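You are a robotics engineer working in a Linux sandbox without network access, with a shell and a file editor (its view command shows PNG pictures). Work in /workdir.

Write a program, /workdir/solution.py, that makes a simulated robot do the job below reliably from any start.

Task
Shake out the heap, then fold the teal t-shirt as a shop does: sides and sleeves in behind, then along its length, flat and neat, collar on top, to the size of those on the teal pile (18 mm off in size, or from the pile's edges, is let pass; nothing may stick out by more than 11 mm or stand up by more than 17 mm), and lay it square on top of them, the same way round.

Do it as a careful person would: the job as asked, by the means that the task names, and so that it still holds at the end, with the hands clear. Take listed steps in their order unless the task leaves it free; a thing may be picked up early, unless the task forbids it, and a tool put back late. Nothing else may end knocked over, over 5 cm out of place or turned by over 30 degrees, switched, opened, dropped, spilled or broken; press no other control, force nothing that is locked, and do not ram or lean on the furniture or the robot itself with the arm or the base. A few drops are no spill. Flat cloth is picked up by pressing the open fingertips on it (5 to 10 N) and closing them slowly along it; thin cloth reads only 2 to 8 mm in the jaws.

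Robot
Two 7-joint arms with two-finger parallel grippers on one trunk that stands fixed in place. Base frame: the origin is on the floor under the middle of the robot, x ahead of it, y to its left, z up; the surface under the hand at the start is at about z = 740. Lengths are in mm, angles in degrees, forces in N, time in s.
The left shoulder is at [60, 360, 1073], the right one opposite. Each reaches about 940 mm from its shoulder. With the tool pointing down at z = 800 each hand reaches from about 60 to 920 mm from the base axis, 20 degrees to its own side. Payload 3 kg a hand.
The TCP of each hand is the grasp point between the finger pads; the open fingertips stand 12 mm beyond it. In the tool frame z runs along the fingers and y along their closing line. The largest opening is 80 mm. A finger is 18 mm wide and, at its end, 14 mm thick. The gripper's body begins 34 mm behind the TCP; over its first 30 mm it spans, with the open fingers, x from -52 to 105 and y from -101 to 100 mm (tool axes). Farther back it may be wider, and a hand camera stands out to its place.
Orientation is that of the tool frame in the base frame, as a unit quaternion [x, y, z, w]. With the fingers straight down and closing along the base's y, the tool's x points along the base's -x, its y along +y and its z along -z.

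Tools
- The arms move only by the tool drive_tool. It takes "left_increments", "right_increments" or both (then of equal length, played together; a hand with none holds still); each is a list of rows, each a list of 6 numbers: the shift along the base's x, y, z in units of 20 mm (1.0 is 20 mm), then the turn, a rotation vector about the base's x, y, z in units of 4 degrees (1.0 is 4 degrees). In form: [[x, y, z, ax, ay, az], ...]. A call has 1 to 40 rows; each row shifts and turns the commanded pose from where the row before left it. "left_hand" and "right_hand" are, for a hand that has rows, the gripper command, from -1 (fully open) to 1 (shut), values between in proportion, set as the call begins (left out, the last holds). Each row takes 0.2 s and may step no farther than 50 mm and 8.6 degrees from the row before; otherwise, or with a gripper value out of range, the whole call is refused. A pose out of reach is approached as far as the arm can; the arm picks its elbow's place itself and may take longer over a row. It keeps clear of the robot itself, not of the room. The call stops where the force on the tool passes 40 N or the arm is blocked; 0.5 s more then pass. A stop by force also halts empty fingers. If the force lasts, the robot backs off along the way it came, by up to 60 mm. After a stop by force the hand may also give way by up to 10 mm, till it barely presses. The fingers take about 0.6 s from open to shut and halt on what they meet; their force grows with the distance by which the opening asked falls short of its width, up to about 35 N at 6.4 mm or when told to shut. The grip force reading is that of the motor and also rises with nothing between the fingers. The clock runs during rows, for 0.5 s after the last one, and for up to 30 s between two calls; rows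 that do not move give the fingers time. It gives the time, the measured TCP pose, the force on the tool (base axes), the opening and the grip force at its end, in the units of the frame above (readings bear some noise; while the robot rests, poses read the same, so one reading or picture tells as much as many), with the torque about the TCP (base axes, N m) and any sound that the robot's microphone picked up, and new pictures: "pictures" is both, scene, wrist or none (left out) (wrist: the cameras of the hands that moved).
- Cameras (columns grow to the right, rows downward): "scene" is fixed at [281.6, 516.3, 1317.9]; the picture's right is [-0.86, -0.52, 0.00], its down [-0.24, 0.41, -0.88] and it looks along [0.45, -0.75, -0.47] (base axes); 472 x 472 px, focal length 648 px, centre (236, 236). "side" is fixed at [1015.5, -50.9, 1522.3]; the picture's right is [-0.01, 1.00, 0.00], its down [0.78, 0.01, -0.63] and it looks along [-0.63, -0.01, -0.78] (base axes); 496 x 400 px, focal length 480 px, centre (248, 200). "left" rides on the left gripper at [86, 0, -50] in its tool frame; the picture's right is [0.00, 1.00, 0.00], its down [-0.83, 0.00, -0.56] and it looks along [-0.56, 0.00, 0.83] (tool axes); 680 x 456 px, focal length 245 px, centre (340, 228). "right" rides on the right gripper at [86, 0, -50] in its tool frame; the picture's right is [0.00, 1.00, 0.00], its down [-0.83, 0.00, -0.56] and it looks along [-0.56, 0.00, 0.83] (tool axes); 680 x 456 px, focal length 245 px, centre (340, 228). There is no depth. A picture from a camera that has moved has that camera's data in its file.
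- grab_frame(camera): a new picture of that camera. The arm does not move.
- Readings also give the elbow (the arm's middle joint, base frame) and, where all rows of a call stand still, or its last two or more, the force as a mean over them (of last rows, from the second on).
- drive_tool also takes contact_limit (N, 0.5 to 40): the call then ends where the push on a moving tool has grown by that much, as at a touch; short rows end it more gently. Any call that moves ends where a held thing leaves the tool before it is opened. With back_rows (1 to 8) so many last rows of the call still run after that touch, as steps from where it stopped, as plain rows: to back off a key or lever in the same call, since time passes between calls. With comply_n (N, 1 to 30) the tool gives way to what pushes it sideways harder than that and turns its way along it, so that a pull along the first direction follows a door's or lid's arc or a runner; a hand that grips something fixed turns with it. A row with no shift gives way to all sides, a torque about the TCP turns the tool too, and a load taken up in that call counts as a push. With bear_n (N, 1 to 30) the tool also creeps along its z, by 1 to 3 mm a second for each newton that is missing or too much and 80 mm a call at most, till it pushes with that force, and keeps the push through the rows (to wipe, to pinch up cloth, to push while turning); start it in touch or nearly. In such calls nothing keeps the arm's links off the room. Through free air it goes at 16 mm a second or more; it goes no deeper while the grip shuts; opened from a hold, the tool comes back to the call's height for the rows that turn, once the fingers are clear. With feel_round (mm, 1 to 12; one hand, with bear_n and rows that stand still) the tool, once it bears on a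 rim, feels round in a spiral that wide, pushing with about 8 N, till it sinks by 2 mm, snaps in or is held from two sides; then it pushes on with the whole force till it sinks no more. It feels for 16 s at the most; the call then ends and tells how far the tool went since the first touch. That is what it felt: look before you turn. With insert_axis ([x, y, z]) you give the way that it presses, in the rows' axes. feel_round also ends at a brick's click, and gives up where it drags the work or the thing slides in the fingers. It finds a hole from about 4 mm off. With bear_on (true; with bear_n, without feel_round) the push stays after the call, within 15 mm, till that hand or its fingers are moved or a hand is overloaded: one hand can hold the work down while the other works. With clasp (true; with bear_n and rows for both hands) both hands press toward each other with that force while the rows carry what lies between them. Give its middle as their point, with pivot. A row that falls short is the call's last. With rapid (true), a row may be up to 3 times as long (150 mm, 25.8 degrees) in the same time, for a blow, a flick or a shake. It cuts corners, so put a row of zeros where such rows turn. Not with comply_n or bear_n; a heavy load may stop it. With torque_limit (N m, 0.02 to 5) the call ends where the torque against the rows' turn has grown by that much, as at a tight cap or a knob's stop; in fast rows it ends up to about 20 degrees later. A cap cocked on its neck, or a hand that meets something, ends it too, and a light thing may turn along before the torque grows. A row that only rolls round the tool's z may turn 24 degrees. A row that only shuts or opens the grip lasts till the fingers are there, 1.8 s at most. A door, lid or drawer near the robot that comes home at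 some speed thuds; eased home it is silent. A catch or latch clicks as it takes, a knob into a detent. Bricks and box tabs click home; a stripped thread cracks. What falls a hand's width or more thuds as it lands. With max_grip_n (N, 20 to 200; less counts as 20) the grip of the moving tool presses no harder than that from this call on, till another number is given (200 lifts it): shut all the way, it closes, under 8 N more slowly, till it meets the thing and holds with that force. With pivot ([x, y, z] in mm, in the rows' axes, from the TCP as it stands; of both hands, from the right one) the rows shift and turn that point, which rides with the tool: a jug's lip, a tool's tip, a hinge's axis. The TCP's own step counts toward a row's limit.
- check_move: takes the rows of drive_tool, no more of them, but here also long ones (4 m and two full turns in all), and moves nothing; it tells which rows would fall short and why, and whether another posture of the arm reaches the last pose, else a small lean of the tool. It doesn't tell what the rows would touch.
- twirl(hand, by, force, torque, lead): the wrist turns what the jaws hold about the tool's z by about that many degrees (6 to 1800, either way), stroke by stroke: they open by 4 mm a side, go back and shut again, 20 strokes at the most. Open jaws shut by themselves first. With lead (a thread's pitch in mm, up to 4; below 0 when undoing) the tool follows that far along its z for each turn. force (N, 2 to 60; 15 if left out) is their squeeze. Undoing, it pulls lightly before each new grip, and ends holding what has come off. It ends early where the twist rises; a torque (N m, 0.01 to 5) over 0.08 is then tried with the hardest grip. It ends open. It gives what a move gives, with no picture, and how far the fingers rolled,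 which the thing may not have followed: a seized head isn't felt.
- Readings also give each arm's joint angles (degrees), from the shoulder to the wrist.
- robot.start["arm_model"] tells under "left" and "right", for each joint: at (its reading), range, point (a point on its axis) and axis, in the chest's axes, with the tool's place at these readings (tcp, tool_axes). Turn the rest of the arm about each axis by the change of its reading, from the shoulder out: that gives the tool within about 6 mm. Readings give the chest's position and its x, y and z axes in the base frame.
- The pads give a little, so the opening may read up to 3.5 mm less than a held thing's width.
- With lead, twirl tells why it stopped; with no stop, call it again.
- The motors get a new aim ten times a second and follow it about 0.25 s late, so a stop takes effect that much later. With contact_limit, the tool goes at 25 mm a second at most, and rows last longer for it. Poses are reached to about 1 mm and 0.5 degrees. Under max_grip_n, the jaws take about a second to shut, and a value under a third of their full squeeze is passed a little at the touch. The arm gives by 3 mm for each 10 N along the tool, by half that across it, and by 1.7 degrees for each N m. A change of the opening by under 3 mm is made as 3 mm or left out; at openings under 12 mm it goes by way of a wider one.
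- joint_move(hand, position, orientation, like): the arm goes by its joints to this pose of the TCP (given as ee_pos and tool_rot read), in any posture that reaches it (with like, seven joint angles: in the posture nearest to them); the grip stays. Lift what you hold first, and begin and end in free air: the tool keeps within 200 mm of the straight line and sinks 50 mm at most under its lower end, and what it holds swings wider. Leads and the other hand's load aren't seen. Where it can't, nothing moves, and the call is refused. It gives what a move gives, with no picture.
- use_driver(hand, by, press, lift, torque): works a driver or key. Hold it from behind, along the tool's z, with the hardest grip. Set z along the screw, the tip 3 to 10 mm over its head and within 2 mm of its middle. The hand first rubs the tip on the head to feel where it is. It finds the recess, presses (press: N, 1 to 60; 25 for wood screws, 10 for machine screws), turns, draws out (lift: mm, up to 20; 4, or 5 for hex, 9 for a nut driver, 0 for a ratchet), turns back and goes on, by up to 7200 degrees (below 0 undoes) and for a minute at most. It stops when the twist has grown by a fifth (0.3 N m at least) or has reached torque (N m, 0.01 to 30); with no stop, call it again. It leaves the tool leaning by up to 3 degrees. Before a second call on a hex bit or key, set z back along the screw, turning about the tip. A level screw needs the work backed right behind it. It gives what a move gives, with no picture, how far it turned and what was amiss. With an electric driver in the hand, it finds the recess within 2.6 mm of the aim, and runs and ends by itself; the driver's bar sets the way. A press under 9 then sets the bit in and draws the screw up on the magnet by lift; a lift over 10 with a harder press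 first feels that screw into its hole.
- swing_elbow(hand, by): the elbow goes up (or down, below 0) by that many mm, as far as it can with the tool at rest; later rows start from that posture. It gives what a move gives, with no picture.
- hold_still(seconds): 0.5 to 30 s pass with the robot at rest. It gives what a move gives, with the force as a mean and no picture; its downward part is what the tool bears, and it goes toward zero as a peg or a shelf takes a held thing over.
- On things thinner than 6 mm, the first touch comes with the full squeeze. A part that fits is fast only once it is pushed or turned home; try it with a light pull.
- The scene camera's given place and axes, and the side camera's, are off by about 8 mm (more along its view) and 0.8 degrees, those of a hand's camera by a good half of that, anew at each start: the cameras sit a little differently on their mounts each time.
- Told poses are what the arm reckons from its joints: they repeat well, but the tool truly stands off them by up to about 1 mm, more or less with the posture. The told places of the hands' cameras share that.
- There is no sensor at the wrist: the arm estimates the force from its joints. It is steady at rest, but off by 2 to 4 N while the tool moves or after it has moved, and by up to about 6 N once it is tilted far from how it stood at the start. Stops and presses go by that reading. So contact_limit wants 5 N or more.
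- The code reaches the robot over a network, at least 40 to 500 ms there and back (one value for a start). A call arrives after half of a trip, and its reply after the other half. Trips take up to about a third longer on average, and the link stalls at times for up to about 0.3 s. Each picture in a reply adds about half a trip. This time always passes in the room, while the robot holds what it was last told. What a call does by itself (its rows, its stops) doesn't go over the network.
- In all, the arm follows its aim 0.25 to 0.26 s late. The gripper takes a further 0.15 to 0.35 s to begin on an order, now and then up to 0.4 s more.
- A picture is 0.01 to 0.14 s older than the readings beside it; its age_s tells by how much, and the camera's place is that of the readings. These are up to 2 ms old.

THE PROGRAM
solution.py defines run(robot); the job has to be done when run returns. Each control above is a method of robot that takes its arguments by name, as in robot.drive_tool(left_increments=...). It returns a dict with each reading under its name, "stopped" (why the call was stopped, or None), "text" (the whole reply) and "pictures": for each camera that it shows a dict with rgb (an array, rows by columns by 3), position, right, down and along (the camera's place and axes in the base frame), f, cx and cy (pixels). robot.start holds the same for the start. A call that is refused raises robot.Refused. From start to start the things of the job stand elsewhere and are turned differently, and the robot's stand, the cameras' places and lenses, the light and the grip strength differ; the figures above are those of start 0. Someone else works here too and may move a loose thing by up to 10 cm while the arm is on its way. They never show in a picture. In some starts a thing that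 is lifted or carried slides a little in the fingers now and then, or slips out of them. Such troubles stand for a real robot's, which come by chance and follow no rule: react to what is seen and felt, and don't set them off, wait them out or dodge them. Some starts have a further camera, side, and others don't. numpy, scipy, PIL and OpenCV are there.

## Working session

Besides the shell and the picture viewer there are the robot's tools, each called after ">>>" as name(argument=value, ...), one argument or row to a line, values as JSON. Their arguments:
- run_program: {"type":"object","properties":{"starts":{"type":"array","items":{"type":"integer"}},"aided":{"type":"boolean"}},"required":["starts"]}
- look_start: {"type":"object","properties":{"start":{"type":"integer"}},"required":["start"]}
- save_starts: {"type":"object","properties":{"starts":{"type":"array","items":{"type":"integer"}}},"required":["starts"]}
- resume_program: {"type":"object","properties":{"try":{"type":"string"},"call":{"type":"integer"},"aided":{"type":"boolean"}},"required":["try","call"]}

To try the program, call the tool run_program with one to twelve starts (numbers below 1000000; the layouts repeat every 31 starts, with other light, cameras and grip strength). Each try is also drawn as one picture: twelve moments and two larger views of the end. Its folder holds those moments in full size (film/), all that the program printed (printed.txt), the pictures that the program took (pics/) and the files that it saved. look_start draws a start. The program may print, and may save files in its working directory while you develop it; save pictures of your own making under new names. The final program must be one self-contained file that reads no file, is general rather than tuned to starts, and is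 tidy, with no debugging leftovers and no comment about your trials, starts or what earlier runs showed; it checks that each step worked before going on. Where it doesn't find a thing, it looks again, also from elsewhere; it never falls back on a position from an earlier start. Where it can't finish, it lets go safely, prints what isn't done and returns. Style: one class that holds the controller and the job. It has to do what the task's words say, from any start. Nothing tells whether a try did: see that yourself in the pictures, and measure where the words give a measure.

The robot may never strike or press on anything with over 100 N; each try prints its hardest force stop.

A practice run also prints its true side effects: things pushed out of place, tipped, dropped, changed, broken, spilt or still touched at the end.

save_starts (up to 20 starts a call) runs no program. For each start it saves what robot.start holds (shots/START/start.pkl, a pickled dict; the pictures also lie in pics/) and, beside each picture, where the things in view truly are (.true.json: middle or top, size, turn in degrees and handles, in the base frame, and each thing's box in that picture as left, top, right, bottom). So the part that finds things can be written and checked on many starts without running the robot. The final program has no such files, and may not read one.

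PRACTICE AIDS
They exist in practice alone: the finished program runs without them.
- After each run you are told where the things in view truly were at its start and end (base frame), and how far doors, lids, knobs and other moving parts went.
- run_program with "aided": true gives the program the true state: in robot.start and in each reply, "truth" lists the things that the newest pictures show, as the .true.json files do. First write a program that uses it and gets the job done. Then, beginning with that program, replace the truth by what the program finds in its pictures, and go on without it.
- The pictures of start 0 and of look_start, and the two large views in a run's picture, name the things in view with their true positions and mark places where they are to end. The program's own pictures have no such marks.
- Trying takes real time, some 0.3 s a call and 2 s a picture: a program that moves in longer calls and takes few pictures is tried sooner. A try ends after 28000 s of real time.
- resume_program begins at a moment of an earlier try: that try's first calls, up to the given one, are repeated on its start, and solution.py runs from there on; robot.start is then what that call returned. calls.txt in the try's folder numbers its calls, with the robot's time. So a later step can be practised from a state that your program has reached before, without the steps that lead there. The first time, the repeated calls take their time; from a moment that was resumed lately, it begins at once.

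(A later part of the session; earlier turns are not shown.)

```bash
cd /workdir; sed -n 700,1100p dev/main.py
```

```text
        corners = tips(outline)
        grips = [(tip - 22 * way, heading(way) + 90, 80) for tip, way in corners]
        if self.next_corner is not None:
            tip, way = min(corners, key=lambda corner: np.linalg.norm(corner[0] - self.next_corner))
            grips.insert(0, (tip - 14 * way, heading(way), 44))
        for side in (1, -1):
            frame, miss = match(sleeve(side), outline)
            if np.mean(miss < 8) > 0.84:
                grips.insert(0, (place(frame, (114, 232 * side)), frame[2] + 75 * side, 44))
        missed, self.missed, self.next_corner = self.missed, np.zeros(2), None
        for point, closing, opening in grips:
            pose = self.grip_pose("left", point, closing, 30)
            if pose is not None and local(self.edge, point)[0] > 15 and np.linalg.norm(point - missed) > 30:
                self.missed = point
                self.pinch({"left": pose}, opening)
                self.missed = np.zeros(2)
                return
        raise RuntimeError("no corner of the shirt lies within reach")

    def take_tail(self):
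        """Shakes the shirt by the corner in the left hand, draws it along the table and takes its far end too."""
        turn = np.r_[np.clip(self.aim["left"][3], -150, -40), 0, 0]
        high, *low = (np.r_[place(self.lane, (way, 0)), TABLE + z, turn]
                      for way, z in ((-20, 575), (500, 60), (581, 60)))
        self.carry({"left": [self.moved("left", 150), high]}, 70, rapid=True)
        self.shake(["left"], 2)
        self.carry({"left": low})
        outline = self.shirt_outline(self.look("right", place(self.lane, (150, 0)), 330))
        require(outline is not None, "the shirt's tail is not in sight")
        self.middle = outline.mean(0)
        lengths = np.linalg.norm(outline - self.aim["left"][:2], axis=1)
        tip = outline[lengths.argmax()]
        way = unit(tip - outline[np.linalg.norm(outline - tip, axis=1) < 45].mean(0))
        pose = self.grip_pose("right", tip - 14 * way, heading(way), 45)
        if pose is None or lengths.max() < 385:
            self.glide({"left": self.moved("left", -25)})
            self.next_corner = tip
            raise RuntimeError("the shirt did not fall open")
        self.pinch({"right": pose}, 44)

    def lay_diagonal(self):
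        """Shakes the shirt between both hands and lays it down toward the robot; the right hand keeps its hold."""
        span = min(np.linalg.norm(self.aim["left"][:2] - self.aim["right"][:2]) + 55, 490)

        def pose(h, beyond, z, slack=0):
            half = (span - slack) / 2
            middle = self.at(self.depth + beyond, self.hem_side + 10 + half)
            return self.abreast(h, middle, half * ray(self.edge[2] + 90), z, self.aim[h][3])

        self.carry({h: [self.moved(h, 90), pose(h, 0, 440)] for h in HANDS}, 60, rapid=True)
        self.shake(HANDS, 2)
        self.carry({h: [pose(h, 210, 350), pose(h, -120, 40), pose(h, -150, 22, 15)] for h in HANDS})
        self.let_go(["left"], 70)

    def find_side(self):
        """Checks that a sleeve shows and the right hand has the hem of that side; gives how far down it holds."""
        share = self.see_shirt(sleeve(1), self.at(self.depth, self.hem_side + 280), 520,
                               self.edge[2] - 90 - np.arange(20, 70, 6))
        u, v = local(self.frame, self.aim["right"][:2])
        if share < 0.8 or not 320 < u < 520 or abs(v - 160) > 55:
            self.regrips += 1
            free = self.outline[local(self.edge, self.outline)[:, 0].argmax()]
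            self.next_corner = self.aim["right"][:2] if self.regrips % 2 else free
            raise RuntimeError("the hands did not hold a sleeve and the hem")
        return min(u + 35, 462)

    def spread(self, side, hem=462):
        """Takes shoulder and hem of one side, shakes the shirt and lays that side down last, farthest away."""
        held = {"left": np.array([60, 128]), "right": np.array([hem, 158])}
        self.pinch({h: self.grip_pose(h, self.spot(held[h] * [1, side])[0], self.frame[2] + 90, 90)
                    for h in HANDS if not self.holding(h)}, 44)
        turn = wrapped(self.work[2] - self.frame[2])
        ends = {h: np.r_[place(self.work, held[h]), self.aim[h][3] + turn] for h in HANDS}
        self.carry({h: self.moved(h, 95) for h in HANDS})
        self.lay(ends, across(ray(self.work[2])), 420, 14, 2, 25)
        self.let_go(HANDS, 50)
        share = self.see_shirt(pattern(), place(self.work, (240, 0)), 520)
        require(share > 0.42 and abs(wrapped(self.frame[2] - self.work[2])) < 30, "the shirt does not lie flat")

    def shake_out(self):
        self.take_corner()
        self.take_tail()
        self.lay_diagonal()
        self.spread(1, self.find_side())
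        if not self.face_up:
            self.spread(-1)
            require(self.face_up, "the shirt does not lie face up")

    # ---- folding ----

    def fold_near_side(self):
        held = {"left": (46, -CREASE), "right": (464, -CREASE)}
        spots = {h: self.spot(held[h]) for h in HANDS}
        self.pinch({h: self.grip_pose(h, point, turn + 90, 20) for h, (point, turn) in spots.items()}, 44)
        ends = {h: np.r_[place(self.strip, held[h]), self.aim[h][3] + wrapped(self.strip[2] - spots[h][1])]
                for h in HANDS}
        self.lay(ends, -across(ray(self.strip[2])), 385, 20, 1, 30)
        self.let_go(HANDS, 34, 70)
        share = self.see_shirt(pattern(1), place(self.strip, (240, 0)), 470, within=18)
        require(share > 0.92 and self.face_up, "the first side did not fold in cleanly")

    def fold_far_side(self):
        line = self.side_line(-CREASE)
        points = {h: place(line, (local(line, self.spot((u, CREASE))[0])[0], 2 * CREASE))
                  for h, u in zip(HANDS, (46, 464))}
        way = across(ray(line[2]))
        self.pinch({h: self.grip_pose(h, points[h], heading(way), 20) for h in HANDS}, 44)
        self.lay({h: np.r_[points[h], self.aim[h][3]] for h in HANDS}, way, 191, 20)
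        self.let_go(HANDS, 34, 70)

    def see_strip(self):
        """The frame where the strip is to be folded, heading to the collar, and half the way between the pinches."""
        self.withdraw(HANDS)
        share = self.see_shirt(pattern(2), place(self.strip, (240, 0)), 450)
        require(share > 0.85 and self.face_up, "the second side did not fold in cleanly")
        axis = (self.side_line(-CREASE) + self.side_line(CREASE)) / 2
        p = local(axis, self.outline)
        hem = np.median(p[(p[:, 0] > p[:, 0].max() - 30) & (abs(p[:, 1]) < 80), 0])
        u = (p[:, 0].min() + hem) / 2 - 11  # the collar's half lies outermost and uses up more in the bend
        v = p[abs(p[:, 0] - u) < 20, 1]
        return np.r_[place(axis, (u, (v.max() + v.min()) / 2)), wrapped(axis[2] + 180)], np.ptp(v) / 2 - INSET

    def pair(self, frame, half, z, roll=0, pitch=0):
        """Both hands to either side of a frame's axis, leaned inward, and leaned so that they reach and have room."""
        points = dict(zip(HANDS, place(frame, [(0, half), (0, -half)])))
        axes = np.r_[0, 0, frame[2]]
        lean, out = np.array([pitch, -roll], float), local(axes, self.outward("left", points["left"]))
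        while np.linalg.norm(lean) < 66 and self.stretch("left", np.r_[points["left"], z, 0, place(axes, lean)]) > 711:
            lean += 0.5 * unit(75 * out - lean)
        leans = dict(zip(HANDS, place(axes, [lean, lean * [1, -1]])))
        aside = ray(heading(self.outward("right", points["right"])) + self.aside)
        gap = (points["left"] - points["right"] - 3.5 * (leans["left"] - leans["right"])) @ aside
        leans["left"] -= min(max(self.room - gap, 0) / 3.5, 45) * aside
        return {h: leaned(points[h], z, frame[2] + turn, leans[h]) for h, turn in zip(HANDS, (-90, 90))}

    def follow(self, steps, speed, rest=0):
        """Carries the cloth with both hands close together, leaned so that the wrists have room and stay in range."""
        while True:
            choices = [*itertools.product(range(self.room, 301, 25), sorted(ASIDES, key=lambda a: a != self.aside))]
            for self.room, self.aside in choices + choices[:1]:
                poses = [self.pair(*step) for step in steps]
                paths = {h: [p[h] for p in poses] for h in HANDS}
                if self.reaches(paths, speed):
                    break
            arrived = self.glide(paths, speed, rest=rest)
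            require(self.holding(*HANDS), "the cloth slipped out of a hand")
            if arrived:
                return
            require(self.room < 300, "an arm was stopped on its way")
            self.room += 25
            gone = np.argmin([np.linalg.norm((p - self.aim["right"])[:3]) for p in paths["right"]])
            steps, speed = steps[gone:], 30

    def take_middle(self, frame, half):
        """Pinches both edges of the strip, the near one first, which then leans aside to let the other hand in."""
        points = dict(zip(HANDS, place(frame, [(0, half), (0, -half)])))
        poses = {h: self.touching(h, points[h], frame[2] + turn) for h, turn in zip(HANDS, (-90, 90))}
        require(all(p is not None for p in poses.values()), "the strip lies out of reach")
        self.swing("left", self.eased("left", poses["left"] + 140 * UP))
        self.pinch({"left": poses["left"]}, 76, 8, 9)
        inward = np.r_[unit(points["left"] - points["right"]), 0, 0, 0, 0]
        tight = poses["right"] + 18 * inward
        for self.room, self.aside in itertools.product(range(225, 301, 25), ASIDES):
            aside = self.pair(frame, half, TABLE + 52)["left"]
            if self.reaches({"left": [aside] * 3, "right": [self.aim["right"], tight + 90 * UP, tight]}):
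                break
        self.carry({"left": [self.moved("left", 15), aside]}, 25)
        self.travel({"right": poses["right"] + 110 * UP}, {"right": 76}, "wrist")
        outline = self.shirt_outline(top_view(self.camera("right"), TABLE + 4, points["right"]))
        require(outline is not None, "the strip's far edge is not in sight")
        p = local(frame, outline)
        crept = p[abs(p[:, 0]) < 20, 1].min() + half + INSET
        self.pinch({"right": poses["right"] + np.clip(crept, 0, 15) * inward}, 76, 8, 9)
        self.carry({"right": self.moved("right", 25)}, 25)

    def over_pile(self, u, v=0):
        return np.r_[place(self.pile, (u, v)), self.pile[2]]

    def fold_onto_pile(self):
        """Lifts the strip by its middle, so that it folds in two, and lays it on the pile from the far end."""
        frame, half = self.see_strip()
        self.take_middle(frame, half)
        span, roll, pitch = 60, 17, 10
        clear = frame + np.r_[60 * unit((600, 0) - frame[:2]), -8]
        beside = self.over_pile(20, 200)
        self.follow([(frame, half, TABLE + 60), ((frame + clear) / 2, span + 10, TABLE + 180, 12),
                     (clear, span + 5, TABLE + 290, roll),
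                     *((clear + (beside - clear) * share, span, PILE_TOP + 275, roll) for share in (0.33, 0.66, 1)),
                     (self.over_pile(FAR_END), span, PILE_TOP + 275, roll)], 32, rest=3)
        self.room = 200
        self.follow([(self.over_pile(FAR_END), span, PILE_TOP + 235, roll),
                     (self.over_pile(-3), span, PILE_TOP + 112, roll, pitch / 2),
                     (self.over_pile(-81), span, PILE_TOP + 46, roll, pitch),
                     (self.over_pile(-91), half, PILE_TOP + 30, 0, pitch)], (42, 42, 30, 14))
        self.laid = True
        self.let_go(HANDS, 44, 80)
        self.withdraw(HANDS)

    # ---- at the pile ----

    def pressing(self, u, v):
        """The right hand's pose in touch with the top of the pile; None if out of reach."""
        pose = self.touching("right", place(self.pile, (u, v)), self.pile[2] + 180)
        return None if pose is None else pose + (PILE_TOP - TABLE) * UP

    def shove(self, pose, speed):
        """Moves the right hand in touch with the pile, going on where a jolt has stopped it."""
        for _ in range(6):
            self.glide({"right": pose}, speed)
            if not self.read["stopped"]:
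                return

    def shortfall(self, margin):
        """How far the pile must come for the left hand to reach over its far end."""
        hand = place(self.pile, (FAR_END + margin, 60))
        for shift in range(0, 300, 5):
            point = hand - shift * ray(self.edge[2])
            if self.stretch("left", np.r_[point, PILE_TOP + 240, 0, 64 * self.outward("left", point)]) < 712:
                break
        return shift

    def slide_pile(self, shift):
        """Presses on the pile and draws it over the table."""
        before, pose = self.pile[:2], self.pressing(-15, 0)
        require(pose is not None, "the pile lies out of reach")
        self.travel({"right": pose + 50 * UP}, {"right": 80})
        self.glide({"right": pose + 6 * UP}, 15)
        self.shove(pose - 12 * UP, 3)
        self.shove(pose - 12 * UP + np.r_[shift, 0, 0, 0, 0], 6)
        self.glide({"right": self.moved("right", 90)}, 30)
        require(self.see_pile(), "the pile is not in sight")
        self.drawn += self.pile[:2] - before

    def make_room(self):
        """Plans the work; where the left hand would not reach it, slides the pile to the table's end first."""
        for _ in range(4):
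            self.plan()
            spare = local(self.table_end, self.pile[:2])[0] - 55
            if self.distance("left", place(self.work, (60, 128))) < 860 or spare < 12:
                return
            self.slide_pile(-min(spare, 130) * ray(self.table_end[2]))
        self.plan()

    def draw_pile_near(self):
        """Finds the pile again and, if it is too far for the left hand, slides it nearer."""
        require(self.see_pile(), "the pile is not in sight")
        for _ in range(6):
            if self.shortfall(0) == 0:
                return
            self.slide_pile(-self.shortfall(12) * ray(self.edge[2]))
        require(self.shortfall(-15) == 0, "the pile lies out of reach")

    def push_pile_back(self):
        """Pushes the pile by its lowest shirt to where it stood before it was slid."""
        for lean, like in itertools.product((28, 22, 16), (None, WRIST_OVER)):
            if np.linalg.norm(self.drawn) < 25:
                return
            before = self.pile[:2].copy()
            turn = 90 * round(wrapped(heading(-self.drawn) - self.pile[2]) / 90)
            axis, half = ray(self.pile[2] + turn), 107 if turn % 180 else FAR_END
            behind, end = (np.r_[before - back, TABLE + 19, heading(axis) + 180, lean * axis]
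                           for back in ((half + 28) * axis, half * axis + self.drawn - 8 * unit(self.drawn)))
            try:
                self.swing("right", behind + 100 * UP, like)
            except self.robot.Refused:
                continue
            if self.glide({"right": behind}, 25, {"right": 80}) and abs(self.aim["right"][2] - behind[2]) < 3:
                self.shove(end, 10)
            back = self.aim["right"] - np.r_[30 * axis, 0, 0, 0, 0]
            self.glide({"right": [back, back + 110 * UP]}, 30)
            self.pile[:2] = before - self.drawn / 2
            require(self.see_pile(30 + 20 * self.laid), "the pile is not in sight")
            self.drawn += self.pile[:2] - before
        require(np.linalg.norm(self.drawn) < 40, "the pile is not back in its place")

    def pat(self):
        poses = [pose for pose in itertools.starmap(self.pressing, PATS) if pose is not None]
        path = [pose + dz * UP for pose in poses for dz in (42, 7, 7, 42)]
        self.travel({"right": path[0] + 30 * UP}, {"right": 80})
        self.glide({"right": path}, (45, 18, 18, 42) * len(poses))

    def check_stack(self):
        """Checks that the shirt keeps within the pile's edges and shows its print where the pile did."""
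        view = self.look("right", self.pile[:2], 430, z=52)
        self.outline = next((o for o in outlines(view, view.teal) if encloses(o, self.pile[:2])), None)
        require(self.outline is not None, "the shirt is not on the pile")
        overhang = abs(local(self.pile, self.outline)).max(0) - self.pile_size / 2 - (11, 7)
        offsets = [abs(local(self.pile, middle) - (-45, 0)) / (25, 19) for middle in prints(view, 4000)]
        require(overhang.max() < 17 and any(offset.max() < 1 for offset in offsets),
                "the shirt does not lie square on the pile")

    def take_from_pile(self):
        pose = self.grip_pose("right", place(self.pile, (50, -40)), self.pile[2], 90)
        require(pose is not None, "the pile lies out of reach")
        self.laid = False
        self.pinch({"right": pose + (PILE_TOP - TABLE) * UP}, 80, 22)
        self.put_down()

    # ---- the job ----

    def attempt(self):
        if self.edge is None:
            self.survey()
        else:
            if self.laid:
                self.take_from_pile()
            self.see_pile()
        self.make_room()
        self.shake_out()
        self.fold_near_side()
        self.fold_far_side()
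        self.draw_pile_near()
        self.fold_onto_pile()
        self.pat()
        self.check_stack()

    def succeeds(self, step):
        try:
            step()
        except (RuntimeError, ValueError, self.robot.Refused) as trouble:
            print(f"Setback: {trouble}.")
            return False
        return True

    def persist(self, step, times, left_undone):
        """Does a step, again if need be; after a setback the hands put down what they hold."""
        for _ in range(times):
            if self.succeeds(step):
                return
            self.succeeds(self.put_down)
        print(f"Not done: {left_undone}.")

    def run(self):
        self.persist(self.attempt, TRIES, "the shirt does not lie folded on the pile")
        self.persist(self.push_pile_back, 2, "the pile is not back in its place")


def run(robot):
    ShirtFolder(robot).run()
```

```bash
cd /workdir; cat dev/build.sh; cat dev/exp_full.py; echo ------; cat dev/log.py; echo -----; cat dev/exp_047.py; ls runs | tail -30
```

```text
cd /workdir; cat dev/main.py dev/log.py dev/exp.py > solution.py
def run(robot):
    a = Dev(Spy(robot)); a.SCAN = True; a.run()
------


import os, time, builtins, pickle
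_log = open('log.txt', 'a')
def log(*a): builtins.print(*a, file=_log, flush=True)
def ints(v): return [int(round(a)) for a in np.ravel(v)]
START = int(os.getcwd().split('start')[-1].split('_')[0])
class Spy:
    def __init__(s, robot):
        s.r = robot; s.start = robot.start; s.Refused = robot.Refused; s.n = 0; s.t = robot.start['time_s']; s.truth = robot.start.get('truth'); s.pics = []
    def __getattr__(s, name):
        def f(**kw):
            t = time.time(); L = getattr(s.r, name)(**kw); s.n += 1
            hs = [h for h in HANDS if h + '_increments' in kw and name == 'drive_tool']
            import inspect
            tag = '/'.join([f.function for f in inspect.stack(0)[1:9] if f.function not in ('drive', 'glide', 'run', '<module>', 'carry', 'travel', 'w', '_run_code', 'follow')][:2])
            if hs:
                log(f"#{s.n} {tag} r{len(kw[hs[0]+'_increments'])} t={L['time_s']} ({L['time_s']-s.t:.1f}/{time.time()-t:.0f})", *[f"{h[0]}:{ints(L[h+'_ee_pos'])} F{ints(L[h+'_contact_force'])} w{L[h+'_width']}" for h in hs])
            else: log(f"#{s.n} {tag} {name}", L['text'][:160] if name == 'check_move' else '')
            s.t = L.get('time_s', s.t)
            for l in L['text'].split('\n'):
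                if not any(l.startswith(a) for a in ('time_s', 'left_', 'right_', 'chest', 'left joints', 'right joints', 'stops so far')) and hs: log('     !', l[:260])
            if L.get('truth'):
                s.truth = L['truth']
                for t in s.truth:
                    if t['name'] == 'teal t-shirt' and kw.get('pictures', 'none') != 'none' and 'survey' not in tag: log('      C', *[ints(p) for p in t['corners']], [int(np.linalg.norm(np.subtract(t['corners'][i][:2], t['corners'][i+1][:2]))) for i in (0, 1)]); log('      T', *[ints(p) for p in t['own_corners']], 'n', ints(t['neck']), t['lies_open'], t['top_z'], {k: v for k, v in t.items() if k not in ('name', 'corners', 'own_corners', 'neck', 'lies_open', 'top_z', 'centre', 'box')} or '')
            return L
        return f
    def shirt(s): return [t for t in s.truth if t['name'] == 'teal t-shirt'][0]
def snap(a, name, polys=(), pts=()):
    v = a.view
    pickle.dump((v.cam, v.z, v.origin + 520, list(polys), list(pts)), open(f'snap_{name}.pkl', 'wb'))
RUN = int(os.path.basename(os.getcwd()).split('_')[0]) if os.path.basename(os.getcwd())[0].isdigit() else int(os.environ.get('RUN', 0))
def save(a, name):
    pickle.dump({k: v for k, v in a.__dict__.items() if k not in ('robot', 'view', 'read')}, open(f'state_{name}.pkl', 'wb')); log('STATE', name, a.robot.n)
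def restore(robot, path, yaws=None):
    a = Dev.__new__(Dev); a.__dict__.update(pickle.load(open('/workdir/runs/' + path, 'rb')))
    a.robot = Spy(robot); a.read = robot.start
    a.aim = {h: a.measured(h, yaws[h] if yaws else a.aim[h][3]) for h in HANDS}
    return a
def tell(a, note='', cam='left'):
    r = a.robot.r.grab_frame(camera=cam); a.robot.n += 1
    for t in r.get('truth', []):
        if t['name'] == 'teal t-shirt':
            c = np.array(t['corners']); o = np.array(t['own_corners'])
            d = unit(a.aim['left'][:2] - a.aim['right'][:2]); mid = (a.aim['left'][:2] + a.aim['right'][:2]) / 2
            log('   @', note, 'across', ints(np.sort((c[:, :2] - mid) @ d)), 'hem', ints((o[:2, :2] - mid) @ d), 'cuffs', ints((o[2:, :2] - mid) @ d), ints(o[:, 2]), 'w', a.read['left_width'], a.read['right_width'])
def widths(a, frame):
    p = local(frame, a.outline); lo = p[:, 0].min(); out = []
    for u in range(15, 235, 25):
        v = p[abs(p[:, 0] - lo - u) < 3, 1]
        out.append(f'{v.min():.0f}/{v.max():.0f}' if len(v) else '-')
    log('   widths', *out, 'length', int(p[:, 0].max() - lo), 'max', int(np.ptp(p[:, 1])))
def scan(a, name, centre, z=0, hand='left', height=260):
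    cams = []
    for d in ((-50, 0), (0, 55), (50, 0), (0, -55)):
        a.glide({hand: a.overhead(hand, np.asarray(centre[:2]) + d, height + z)}, rapid=True, speed=100, rest=2, pictures="wrist")
        cams.append(a.camera(hand))
    pickle.dump((cams, np.asarray(centre[:2]), 740 + z), open(f'scan_{name}.pkl', 'wb'))

_print = print
def print(*a): log('PRINT', *a); _print(*a)
class Dev(ShirtFolder):
    k = 0; SCAN = False
    def look(a, *x, **k):
        a.view = super().look(*x, **k); return a.view
    def shot(a, name, polys=(), pts=()):
        a.k += 1; snap(a, f'{a.k:02d}{name}', polys, pts)
    def plan(a):
        super().plan(); log('pile', a.pile, a.pile_size, 'edge', ints(a.edge), 'work', ints(a.work), 'strip', ints(a.strip), 'lane', ints(a.lane), 'end', ints(a.table_end), 'depth', int(a.depth))
    def see_pile(a, *x):
        r = super().see_pile(*x)
        log('PILE', r, r and (a.pile.round(1), ints(a.pile_size)), 'drawn', ints(a.drawn), [(ints(x['centre'][:2]), x['yaw']) for x in a.robot.truth or [] if x['name'].startswith('folded')])
        return r
    def pinch(a, poses, opening, *x):
        import inspect
        if inspect.stack(0)[1].function == 'take_corner' and poses['left'] is not None: a.shot('corner', [], [poses['left'][:2]])
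        super().pinch(poses, opening, *x)
        if inspect.stack(0)[1].function == 'take_middle': log('   joints', *[(ints(a.read[h + '_joint angles']), ints(a.read[h + '_elbow'])) for h in HANDS], getattr(a, 'room', 0), getattr(a, 'aside', 0), 'CREPT', round(getattr(a, 'crept', 0), 1))
    def see_shirt(a, model, *x, **k):
        import inspect
        q = super().see_shirt(model, *x, **k); name = {'find_side': 'diag', 'spread': 'flat', 'fold_near_side': 'one', 'see_strip': 'two'}.get(inspect.stack(0)[1].function, 'x')
        log('fit', name, round(q, 2), ints(a.frame), a.face_up); a.shot(name, [place(a.frame, model[0])], [a.aim['right'][:2]]); save(a, f'{a.k:02d}{name}')
        return q
    def pat(a):
        save(a, 'laid')
        if a.SCAN: scan(a, 'laid', a.pile, 41, 'right')
        super().pat()
        if a.SCAN: scan(a, 'pat', a.pile, 41, 'right')
    def check_stack(a):
        try: super().check_stack()
        finally:
            if a.outline is not None:
                widths(a, a.pile); p = local(a.pile, a.outline); log('STACK', ints(p.min(0)), ints(p.max(0)), 'print', [ints(local(a.pile, m)) for m in prints(a.view, 4000)])
            t = a.robot.truth
            if t:
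                sh = [x for x in t if x['name'] == 'teal t-shirt']; pl = [x for x in t if x['name'].startswith('folded')]
                if sh: log('   TRUE corners', *[ints(local(a.pile, c[:2])) for c in sh[0]['corners']], 'hem', *[ints(local(a.pile, c[:2])) for c in sh[0]['own_corners'][:2]], 'neck', ints(local(a.pile, sh[0]['neck'][:2])), 'top', sh[0]['top_z'] - 781, 'pile', [(ints(x['centre'][:2]), x['yaw']) for x in pl])
            a.shot('stack', [place(a.pile, box(244, 215))]); save(a, f'{a.k:02d}stack')
-----
class Virtual(Dev):
    def holding(a, *h): return True
    def see_strip(a):
        a.withdraw(HANDS)
        a.travel({'left': a.overhead('left', place(a.strip, (240, 0)), 450), 'right': a.park('right')})
        return np.r_[place(a.strip, (228, 0)), wrapped(a.strip[2] + 180)] + a.jitter, 83
    def shirt_outline(a, view): return place(a.strip + a.jitter * [1, 1, 0] + [-8, 0, 0], pattern(2)[0])
    def pinch(a, poses, opening, *x):
        if not a.glide({h: [p + 90 * UP, p + 33 * UP] for h, p in poses.items()}, (90, 35), {h: 76 for h in poses}, 1, True):
            a.travel({h: p + 90 * UP for h, p in poses.items()})
        require(a.glide({h: p + 5 * UP for h, p in poses.items()}, 13), "a hand did not get to the cloth")
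        a.drive({h: [[0] * 6] for h in poses}, {h: 3 for h in poses})
        if 'right' in poses: a.note = f"{a.room}/{a.aside} {ints(a.read['left_joint angles'])}"
    def follow(a, *x, **k):
        n = a.robot.n; super().follow(*x, **k); a.note += f" | {a.room}/{a.aside} calls {a.robot.n - n} {ints(a.read['left_joint angles'])[4:6]}"
def virtual(robot):
    a = Virtual(Spy(robot)); a.pile_size = np.array([222, 200.]); rng = np.random.default_rng(START); a.table_end = np.zeros(3)
    for i in range(22):
        e = rng.choice([300, 350, 398, 402, 402, 450]); x, y, h = int(e + rng.uniform(155, 240)), int(rng.uniform(-390, -180)), int(rng.uniform(-10, 10))
        a.jitter = rng.uniform(-1, 1, 3) * [8, 8, 1.5]
        a.edge = np.array([e, 0, 0.]); a.pile = np.array([x, y, h], float); ShirtFolder.plan(a); a.pile[0] -= a.shortfall(0) and a.shortfall(12); a.note = ''
        try: a.fold_onto_pile(); r = 'ok'
        except (RuntimeError, robot.Refused) as t:
            r = str(t)[:60]
            for h_ in HANDS: a.glide({h_: a.moved(h_, 60)})
            try: a.withdraw(HANDS)
            except robot.Refused as t: log('refused', t)
        log('CASE', (int(e), x, y, h), 'strip', ints(a.strip[:2]), a.note, r)
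def run(robot):
    global TRIES
    if START % 31 == 6: return virtual(robot)
    TRIES = 2
    a = Dev(Spy(robot)); a.SCAN = True; a.run()
043_start2
043_start3
043_start5
043_start9
044_start20
044_start21
044_start22
044_start23
044_start24
044_start25
044_start26
044_start27
044_start28
044_start29
044_start30
044_start4
045_start29
046_start7
047_start100
047_start122
047_start29
047_start37
047_start38
047_start53
047_start6
047_start60
047_start68
047_start69
047_start7
047_start91
```

```bash
cd /workdir; for s in runs/047_start*; do echo == $s; grep 'PRINT\|^fit\|STACK\|^PILE\|leant' $s/log.txt | cut -c1-200 | head -40; done
```

```text
== runs/047_start100
PILE True (array([ 525.7, -220.1,  -50. ]), [226, 201]) drawn [0, 0] [([526, -219], -138.0), ([533, -225], -140.0)]
PILE True (array([ 490.8, -254.5,  -47.3]), [223, 204]) drawn [0, 0] [([491, -256], -135.0), ([502, -258], -138.0)]
PILE True (array([ 488.5, -257.9,  -46.9]), [223, 203]) drawn [-35, -34] [([488, -260], -135.0), ([500, -260], -138.0)]
PILE True (array([ 482.1, -267.9,  -46.7]), [223, 205]) drawn [-37, -38] [([482, -270], -135.0), ([494, -269], -138.0)]
PILE True (array([ 480.7, -271.1,  -46.6]), [223, 204]) drawn [-44, -48] [([480, -273], -135.0), ([493, -272], -137.0)]
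fit diag 1.0 [899, 149, -183] True
fit flat 0.68 [838, 260, 235] True
fit one 0.96 [835, 259, 227] True
PILE True (array([ 480.7, -271. ,  -46.5]), [223, 204]) drawn [-45, -51] [([480, -273], -135.0), ([493, -272], -137.0)]
fit two 0.94 [830, 259, 227] True
STACK [-121, -114] [130, 112] print [[-48, -4]]
PILE True (array([ 538.4, -232. ,  -58.6]), [235, 218]) drawn [-45, -51] [([539, -232], -145.0), ([528, -243], -141.0)]
== runs/047_start122
PILE True (array([ 556.1, -168.9,  -52.4]), [227, 199]) drawn [0, 0] [([557, -167], -140.0), ([562, -175], -143.0)]
PILE True (array([ 513.8, -210.7,  -50.6]), [223, 206]) drawn [0, 0] [([514, -212], -139.0), ([524, -215], -141.0)]
PILE True (array([ 504.6, -222.4,  -50.1]), [223, 204]) drawn [-42, -42] [([505, -224], -138.0), ([516, -225], -141.0)]
PILE True (array([ 500.3, -229.6,  -49.9]), [223, 204]) drawn [-51, -53] [([501, -230], -138.0), ([511, -232], -141.0)]
PILE True (array([ 498.1, -232.6,  -49.7]), [223, 204]) drawn [-56, -61] [([498, -234], -138.0), ([509, -235], -141.0)]
fit diag 1.0 [932, 158, -184] True
fit flat 0.69 [863, 308, 230] True
fit one 0.93 [834, 322, 226] True
PILE True (array([ 498. , -232.5,  -49.9]), [223, 204]) drawn [-58, -64] [([498, -234], -138.0), ([509, -235], -141.0)]
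fit two 0.94 [837, 316, 225] True
PRINT Setback: the strip lies out of reach.
PILE True (array([ 497.7, -232.6,  -49.8]), [223, 204]) drawn [-58, -64] [([498, -234], -138.0), ([509, -235], -141.0)]
PILE True (array([ 494.3, -237.4,  -49.9]), [223, 205]) drawn [-58, -64] [([494, -238], -138.0), ([505, -239], -141.0)]
PILE True (array([ 492.3, -239.2,  -49.9]), [223, 205]) drawn [-61, -68] [([493, -240], -138.0), ([504, -241], -141.0)]
PILE True (array([ 491.3, -240.6,  -49.8]), [223, 205]) drawn [-63, -70] [([491, -242], -138.0), ([503, -242], -140.0)]
PILE True (array([ 489.8, -241.7,  -49.5]), [223, 205]) drawn [-64, -72] [([490, -243], -138.0), ([501, -243], -140.0)]
fit diag 0.54 [970, 129, -207] False
PRINT Setback: the hands did not hold a sleeve and the hem.
PRINT Not done: the shirt does not lie folded on the pile.
PILE True (array([ 559.4, -179.7,  -53.1]), [222, 201]) drawn [-66, -73] [([563, -178], -143.0), ([556, -187], -140.0)]
== runs/047_start29
PILE True (array([ 556.2, -167.4,  -52.8]), [225, 198]) drawn [0, 0] [([557, -167], -140.0), ([562, -175], -143.0)]
PILE True (array([ 518.7, -205. ,  -50.9]), [221, 208]) drawn [0, 0] [([518, -209], -139.0), ([530, -209], -142.0)]
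PILE True (array([ 511.5, -215. ,  -50.6]), [221, 212]) drawn [-37, -38] [([509, -220], -139.0), ([525, -216], -141.0)]
PILE True (array([ 506. , -224.2,  -50.7]), [221, 211]) drawn [-45, -48] [([503, -230], -139.0), ([519, -225], -141.0)]
PILE True (array([ 502.6, -228.8,  -50.5]), [221, 211]) drawn [-50, -57] [([500, -234], -138.0), ([516, -229], -141.0)]
fit diag 1.0 [926, 195, -181] True
fit flat 0.67 [865, 315, 232] True
fit one 0.99 [835, 327, 226] True
PILE True (array([ 502.4, -229.2,  -50.5]), [221, 211]) drawn [-54, -61] [([500, -234], -138.0), ([516, -229], -141.0)]
fit two 0.96 [835, 324, 226] True
PRINT Setback: the strip lies out of reach.
PILE True (array([ 502.4, -228.9,  -50.5]), [221, 211]) drawn [-54, -61] [([500, -234], -138.0), ([516, -229], -141.0)]
PILE True (array([ 500.5, -231.6,  -50.4]), [221, 212]) drawn [-54, -61] [([497, -237], -138.0), ([514, -232], -141.0)]
PILE True (array([ 499.6, -233.4,  -50.4]), [221, 212]) drawn [-56, -64] [([496, -239], -138.0), ([513, -233], -141.0)]
PILE True (array([ 480.8, -253.1,  -50.3]), [221, 213]) drawn [-56, -66] [([477, -259], -138.0), ([494, -253], -141.0)]
fit diag 0.54 [975, 121, -210] False
PRINT Setback: the hands did not hold a sleeve and the hem.
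PRINT Not done: the shirt does not lie folded on the pile.
PILE True (array([ 556.9, -189.2,  -55.1]), [223, 201]) drawn [-75, -86] [([561, -190], -145.0), ([553, -194], -139.0)]
== runs/047_start37
== runs/047_start38
PILE True (array([ 525. , -219.2,  -50.2]), [227, 201]) drawn [0, 0] [([526, -219], -138.0), ([533, -225], -140.0)]
PILE True (array([ 487.7, -255.4,  -49.2]), [223, 205]) drawn [0, 0] [([489, -257], -137.0), ([499, -260], -140.0)]
PILE True (array([ 483. , -262. ,  -48.7]), [223, 203]) drawn [-37, -36] [([485, -264], -137.0), ([495, -266], -139.0)]
PILE True (array([ 476.8, -270. ,  -48.1]), [223, 204]) drawn [-42, -43] [([478, -273], -136.0), ([489, -274], -139.0)]
PILE True (array([ 475.3, -273.3,  -47.8]), [223, 204]) drawn [-48, -51] [([477, -276], -136.0), ([488, -277], -138.0)]
fit diag 1.0 [897, 141, -185] True
fit flat 0.52 [853, 249, 233] True
fit one 0.83 [839, 242, 222] True
PRINT Setback: the first side did not fold in cleanly.
PILE True (array([ 475.3, -273.3,  -47.8]), [223, 204]) drawn [-50, -54] [([477, -276], -136.0), ([488, -277], -138.0)]
PILE True (array([ 474.8, -274.9,  -47.7]), [223, 204]) drawn [-50, -54] [([476, -278], -136.0), ([487, -278], -138.0)]
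PILE True (array([ 471.4, -278.8,  -47.5]), [223, 204]) drawn [-50, -56] [([473, -282], -135.0), ([484, -282], -138.0)]
PILE True (array([ 470.6, -280.1,  -47.5]), [224, 204]) drawn [-54, -60] [([472, -284], -135.0), ([483, -283], -138.0)]
PILE True (array([ 466.4, -284.3,  -47.2]), [223, 205]) drawn [-54, -61] [([468, -288], -135.0), ([479, -287], -138.0)]
fit diag 0.49 [954, 125, -209] False
PRINT Setback: the hands did not hold a sleeve and the hem.
PRINT Not done: the shirt does not lie folded on the pile.
PILE True (array([ 532.8, -236.3,  -54.8]), [228, 207]) drawn [-59, -65] [([540, -237], -147.0), ([526, -241], -139.0)]
== runs/047_start53
PILE True (array([ 456.7, -307.6,   -2.5]), [230, 203]) drawn [0, 0] [([457, -307], -90.0), ([465, -304], -93.0)]
fit diag 1.0 [740, 271, -143] True
fit flat 0.66 [574, 348, 271] True
fit one 1.0 [513, 352, 271] True
PILE True (array([ 455. , -307.7,   -2. ]), [225, 201]) drawn [0, 0] [([457, -307], -90.0), ([465, -304], -93.0)]
fit two 0.92 [515, 350, 269] True
STACK [-128, -120] [116, 101] print [[-49, -2]]
== runs/047_start6
== runs/047_start60
PILE True (array([ 557.8, -167.1,  -52.6]), [227, 199]) drawn [0, 0] [([557, -167], -140.0), ([562, -175], -143.0)]
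PILE True (array([ 517.8, -208. ,  -51.1]), [223, 205]) drawn [0, 0] [([518, -210], -139.0), ([526, -214], -142.0)]
PILE True (array([ 499. , -229.4,  -51. ]), [223, 203]) drawn [-40, -41] [([499, -231], -139.0), ([507, -235], -142.0)]
PILE True (array([ 497.9, -231.6,  -50.9]), [223, 202]) drawn [-59, -62] [([497, -233], -139.0), ([506, -237], -142.0)]
PILE True (array([ 494.7, -236.1,  -51.1]), [223, 203]) drawn [-60, -64] [([494, -238], -139.0), ([503, -241], -142.0)]
fit diag 1.0 [918, 183, -182] True
fit flat 0.67 [858, 307, 230] True
fit one 0.95 [829, 319, 227] True
PILE True (array([ 494.7, -235.9,  -51. ]), [223, 203]) drawn [-63, -69] [([494, -238], -139.0), ([503, -241], -142.0)]
fit two 0.95 [832, 315, 225] True
PRINT Setback: the strip lies out of reach.
PILE True (array([ 494.8, -235.6,  -51. ]), [223, 203]) drawn [-63, -69] [([494, -238], -139.0), ([503, -241], -142.0)]
PILE True (array([ 477.3, -254.3,  -51. ]), [224, 204]) drawn [-63, -69] [([477, -256], -139.0), ([486, -259], -142.0)]
fit diag 0.57 [716, 191, -173] False
PRINT Setback: the hands did not hold a sleeve and the hem.
PRINT Not done: the shirt does not lie folded on the pile.
PILE True (array([ 561.8, -173.4,  -54.4]), [224, 204]) drawn [-81, -88] [([563, -175], -143.0), ([556, -182], -140.0)]
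== runs/047_start68
== runs/047_start69
PILE True (array([ 525.7, -218.3,  -50.2]), [225, 200]) drawn [0, 0] [([526, -219], -138.0), ([533, -225], -140.0)]
PILE True (array([ 485.5, -259. ,  -49.4]), [222, 203]) drawn [0, 0] [([487, -261], -137.0), ([495, -265], -140.0)]
PILE True (array([ 482.4, -264.4,  -49.2]), [222, 200]) drawn [-40, -41] [([483, -267], -137.0), ([492, -270], -140.0)]
PILE True (array([ 478.9, -270.5,  -49.2]), [222, 200]) drawn [-43, -46] [([480, -273], -137.0), ([489, -276], -140.0)]
PILE True (array([ 477.2, -274. ,  -48.8]), [222, 201]) drawn [-47, -52] [([478, -276], -137.0), ([487, -279], -139.0)]
fit diag 1.0 [900, 145, -184] True
fit flat 0.65 [848, 255, 233] True
fit one 0.93 [833, 250, 226] True
PILE True (array([ 477.5, -273.8,  -48.9]), [222, 201]) drawn [-48, -56] [([478, -276], -137.0), ([487, -279], -139.0)]
fit two 0.93 [836, 243, 225] True
STACK [-125, -115] [127, 115] print [[-53, 14]]
PILE True (array([ 537.2, -220.1,  -58.5]), [227, 221]) drawn [-48, -56] [([538, -232], -145.0), ([528, -244], -143.0)]
== runs/047_start7
PILE True (array([ 526.1, -219.3,  -50.1]), [224, 199]) drawn [0, 0] [([526, -219], -138.0), ([533, -225], -140.0)]
PILE True (array([ 486.7, -259.1,  -49.5]), [222, 201]) drawn [0, 0] [([488, -261], -137.0), ([495, -265], -140.0)]
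PILE True (array([ 485. , -264.1,  -49.4]), [222, 200]) drawn [-39, -40] [([484, -266], -137.0), ([493, -269], -140.0)]
PILE True (array([ 480.3, -271. ,  -48.8]), [222, 200]) drawn [-41, -45] [([480, -272], -137.0), ([489, -275], -140.0)]
PILE True (array([ 477.2, -275.7,  -48.8]), [222, 200]) drawn [-46, -52] [([477, -277], -137.0), ([486, -280], -139.0)]
fit diag 1.0 [898, 150, -183] True
fit flat 0.62 [846, 253, 233] True
fit one 0.98 [832, 254, 226] True
PILE True (array([ 476.6, -274.2,  -48.7]), [221, 200]) drawn [-49, -56] [([477, -277], -137.0), ([486, -280], -139.0)]
fit two 0.95 [828, 250, 226] True
STACK [-122, -114] [121, 114] print [[-45, 10]]
PILE True (array([ 541.3, -223.5,  -59.1]), [226, 221]) drawn [-49, -56] [([540, -232], -146.0), ([530, -244], -143.0)]
== runs/047_start91
PILE True (array([ 556.7, -168. ,  -52.6]), [226, 198]) drawn [0, 0] [([557, -167], -140.0), ([562, -175], -143.0)]
PILE True (array([ 510.1, -214.6,  -52.1]), [222, 203]) drawn [0, 0] [([511, -216], -140.0), ([518, -222], -143.0)]
PILE True (array([ 505.3, -222.2,  -52. ]), [222, 201]) drawn [-47, -47] [([506, -223], -140.0), ([513, -228], -143.0)]
PILE True (array([ 502.5, -226. ,  -51.6]), [222, 201]) drawn [-51, -54] [([503, -227], -140.0), ([511, -231], -142.0)]
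PILE True (array([ 500.6, -228.9,  -51.8]), [222, 201]) drawn [-54, -58] [([501, -230], -140.0), ([509, -234], -142.0)]
fit diag 1.0 [938, 188, -182] True
fit flat 0.74 [860, 317, 231] True
fit one 0.91 [839, 322, 226] True
PRINT Setback: the first side did not fold in cleanly.
PILE True (array([ 501.2, -229.7,  -51.8]), [223, 201]) drawn [-56, -61] [([501, -230], -140.0), ([509, -234], -142.0)]
PILE True (array([ 500.1, -231.2,  -51.7]), [222, 201]) drawn [-56, -61] [([500, -232], -140.0), ([508, -236], -142.0)]
PILE True (array([ 498.1, -233.2,  -51.5]), [222, 202]) drawn [-57, -62] [([499, -234], -140.0), ([506, -238], -142.0)]
PILE True (array([ 497.5, -234.6,  -51.6]), [222, 202]) drawn [-59, -64] [([498, -236], -140.0), ([506, -239], -142.0)]
PILE True (array([ 496.7, -235.5,  -51.6]), [222, 202]) drawn [-60, -66] [([497, -237], -140.0), ([505, -240], -142.0)]
fit diag 0.59 [751, 181, -182] False
PRINT Setback: the hands did not hold a sleeve and the hem.
PRINT Not done: the shirt does not lie folded on the pile.
PILE True (array([ 560.5, -180. ,  -55.5]), [222, 200]) drawn [-61, -67] [([563, -181], -144.0), ([558, -189], -142.0)]
```

```bash
cd /workdir; grep '^pile' runs/047_start7/log.txt | head -3; grep '^pile' runs/047_start29/log.txt | head -3; cat dev/snaps.py; ls runs/047_start7 runs/047_start53; cat dev/hmap.py
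```

```text
pile [ 526.09884942 -219.28962583  -50.09986095] [224.26383552 198.92127521] edge [210, -210, -45] work [917, 298, -128] strip [886, 305, -135] lane [601, -79, 61] end [34, 34, 45] depth 135
pile [ 486.69734488 -259.14222699  -49.46888627] [221.64558088 201.19906174] edge [210, -210, -45] work [877, 258, -128] strip [846, 265, -135] lane [571, -90, 57] end [34, 34, 45] depth 135
pile [ 485.01469516 -264.06698035  -49.4386576 ] [221.76579504 200.16382215] edge [210, -210, -45] work [873, 255, -128] strip [842, 262, -135] lane [568, -91, 56] end [34, 34, 45] depth 135
pile [ 556.23951054 -167.35670354  -52.76863168] [225.0125114  197.60167643] edge [174, -174, -45] work [936, 366, -130] strip [893, 385, -135] lane [600, -19, 61] end [70, 70, 45] depth 186
pile [ 518.74523749 -205.03729789  -50.92493063] [221.29335675 208.31522974] edge [174, -174, -45] work [900, 330, -130] strip [857, 349, -135] lane [572, -26, 58] end [70, 70, 45] depth 186
pile [ 511.54627446 -214.99524646  -50.62777594] [221.13538488 211.54276856] edge [174, -174, -45] work [892, 322, -130] strip [849, 341, -135] lane [566, -27, 57] end [70, 70, 45] depth 186
import sys,pickle,os; sys.path.insert(0,'/workdir/dev')
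from t_fit import *
run,names,cols,size=sys.argv[1],sys.argv[2].split(','),int(sys.argv[3]),int(sys.argv[4])
half=float(sys.argv[5]) if len(sys.argv)>5 else 320
only=sys.argv[6].split(',') if len(sys.argv)>6 else None
ims=[]
for d in sorted(glob.glob(f'/workdir/runs/{run}_*'),key=lambda d:int(d.split('start')[-1].split('_')[0])):
    st=d.split('start')[-1]
    if only and st not in only: continue
    for n in (names if names!=['all'] else [f.split('snap_')[-1][:-4] for f in sorted(glob.glob(d+'/snap_*.pkl'))]):
        fs=sorted(glob.glob(f'{d}/snap_{n}.pkl'))
        if not fs: ims.append(np.zeros((size,size,3),'u1'));continue
        cam,z,c,polys,pts=pickle.load(open(fs[-1],'rb'))
        v=TopView(cam,z,c,half,2*half/size)
        ims.append(show(v,[(p,col) for p,col in zip(polys,[(255,0,0),(255,255,0),(255,0,255),(0,0,255)]*3)],[(p,(255,0,255)) for p in pts],f'{st} {fs[-1].split("snap_")[-1][:-4]}',size))
sheet(ims,cols)
runs/047_start53:
calls.txt
film
film.png
log.txt
pics
printed.txt
scan_laid.pkl
scan_pat.pkl
snap_01corner.pkl
snap_02diag.pkl
snap_03flat.pkl
snap_04one.pkl
snap_05two.pkl
snap_06stack.pkl
solution.py
state_02diag.pkl
state_03flat.pkl
state_04one.pkl
state_05two.pkl
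state_06stack.pkl
state_laid.pkl

runs/047_start7:
calls.txt
film
film.png
log.txt
pics
printed.txt
scan_laid.pkl
scan_pat.pkl
snap_01corner.pkl
snap_02diag.pkl
snap_03flat.pkl
snap_04one.pkl
snap_05two.pkl
snap_06stack.pkl
solution.py
state_02diag.pkl
state_03flat.pkl
state_04one.pkl
state_05two.pkl
state_06stack.pkl
state_laid.pkl
import sys,pickle,os; sys.path.insert(0,'/workdir/dev')
from t_fit import *
def hmap(path, half=165, step=1.0):
    cams,c,z0=pickle.load(open(path,'rb'))
    zs=np.arange(z0-8,z0+62,1.0); sc=[]
    for z in zs:
        g=[]
        for cam in cams:
            v=TopView(cam,z,c,half,step).rgb[...,1]
            v=cv2.GaussianBlur(v,(0,0),0.8)-cv2.GaussianBlur(v,(0,0),4)
            g.append(v/np.sqrt(cv2.GaussianBlur(v*v,(0,0),4)+0.3))
        m=sum(g)
        sc.append(cv2.GaussianBlur(m*m-sum(v*v for v in g),(0,0),4.5)/(len(g)*(len(g)-1)))
    sc=np.array(sc); return zs[sc.argmax(0)]-z0, sc.max(0), TopView(cams[0],z0+22,c,half,step)
if __name__=='__main__':
    ims=[]
    for f in sys.argv[2:]:
        for p in sorted(glob.glob(f'/workdir/runs/{f.split(":")[0]}*/scan_{f.split(":")[1]}.pkl')):
            h,s,v=hmap(p)
            col=cv2.applyColorMap(np.clip(h/45*255,0,255).astype('u1'),cv2.COLORMAP_JET)[...,::-1].copy()
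            col[s<0.12]//=3
            col=np.ascontiguousarray(col.transpose(1,0,2)[::-1,::-1]); H=h.T[::-1,::-1]
            col=cv2.resize(col,None,fx=1.5,fy=1.5)
            for i in range(15,330,30):
                for j in range(15,330,30):
                    if H[i,j]>3: cv2.putText(col,str(int(H[i,j])),(int(j*1.5)-8,int(i*1.5)+4),0,0.4,(0,0,0),1)
            cv2.putText(col,p.split('runs/')[1],(3,12),0,0.45,(255,255,255),1)
            m=cv2.erode(v.teal,np.ones((15,15),'u1'))>0
            print(p.split('runs/')[1],np.percentile(h[m&(s>0.15)],[5,25,50,75,90,99]))
            ims.append(col)
    sheet(ims,int(sys.argv[1]))
```

```bash
cd /workdir; python3 dev/snaps.py 047 all 5 380 520 7,29; ls -la /tmp/m.png
```

```text
-rw-r--r-- 1 agent agent 2257681 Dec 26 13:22 /tmp/m.png
```

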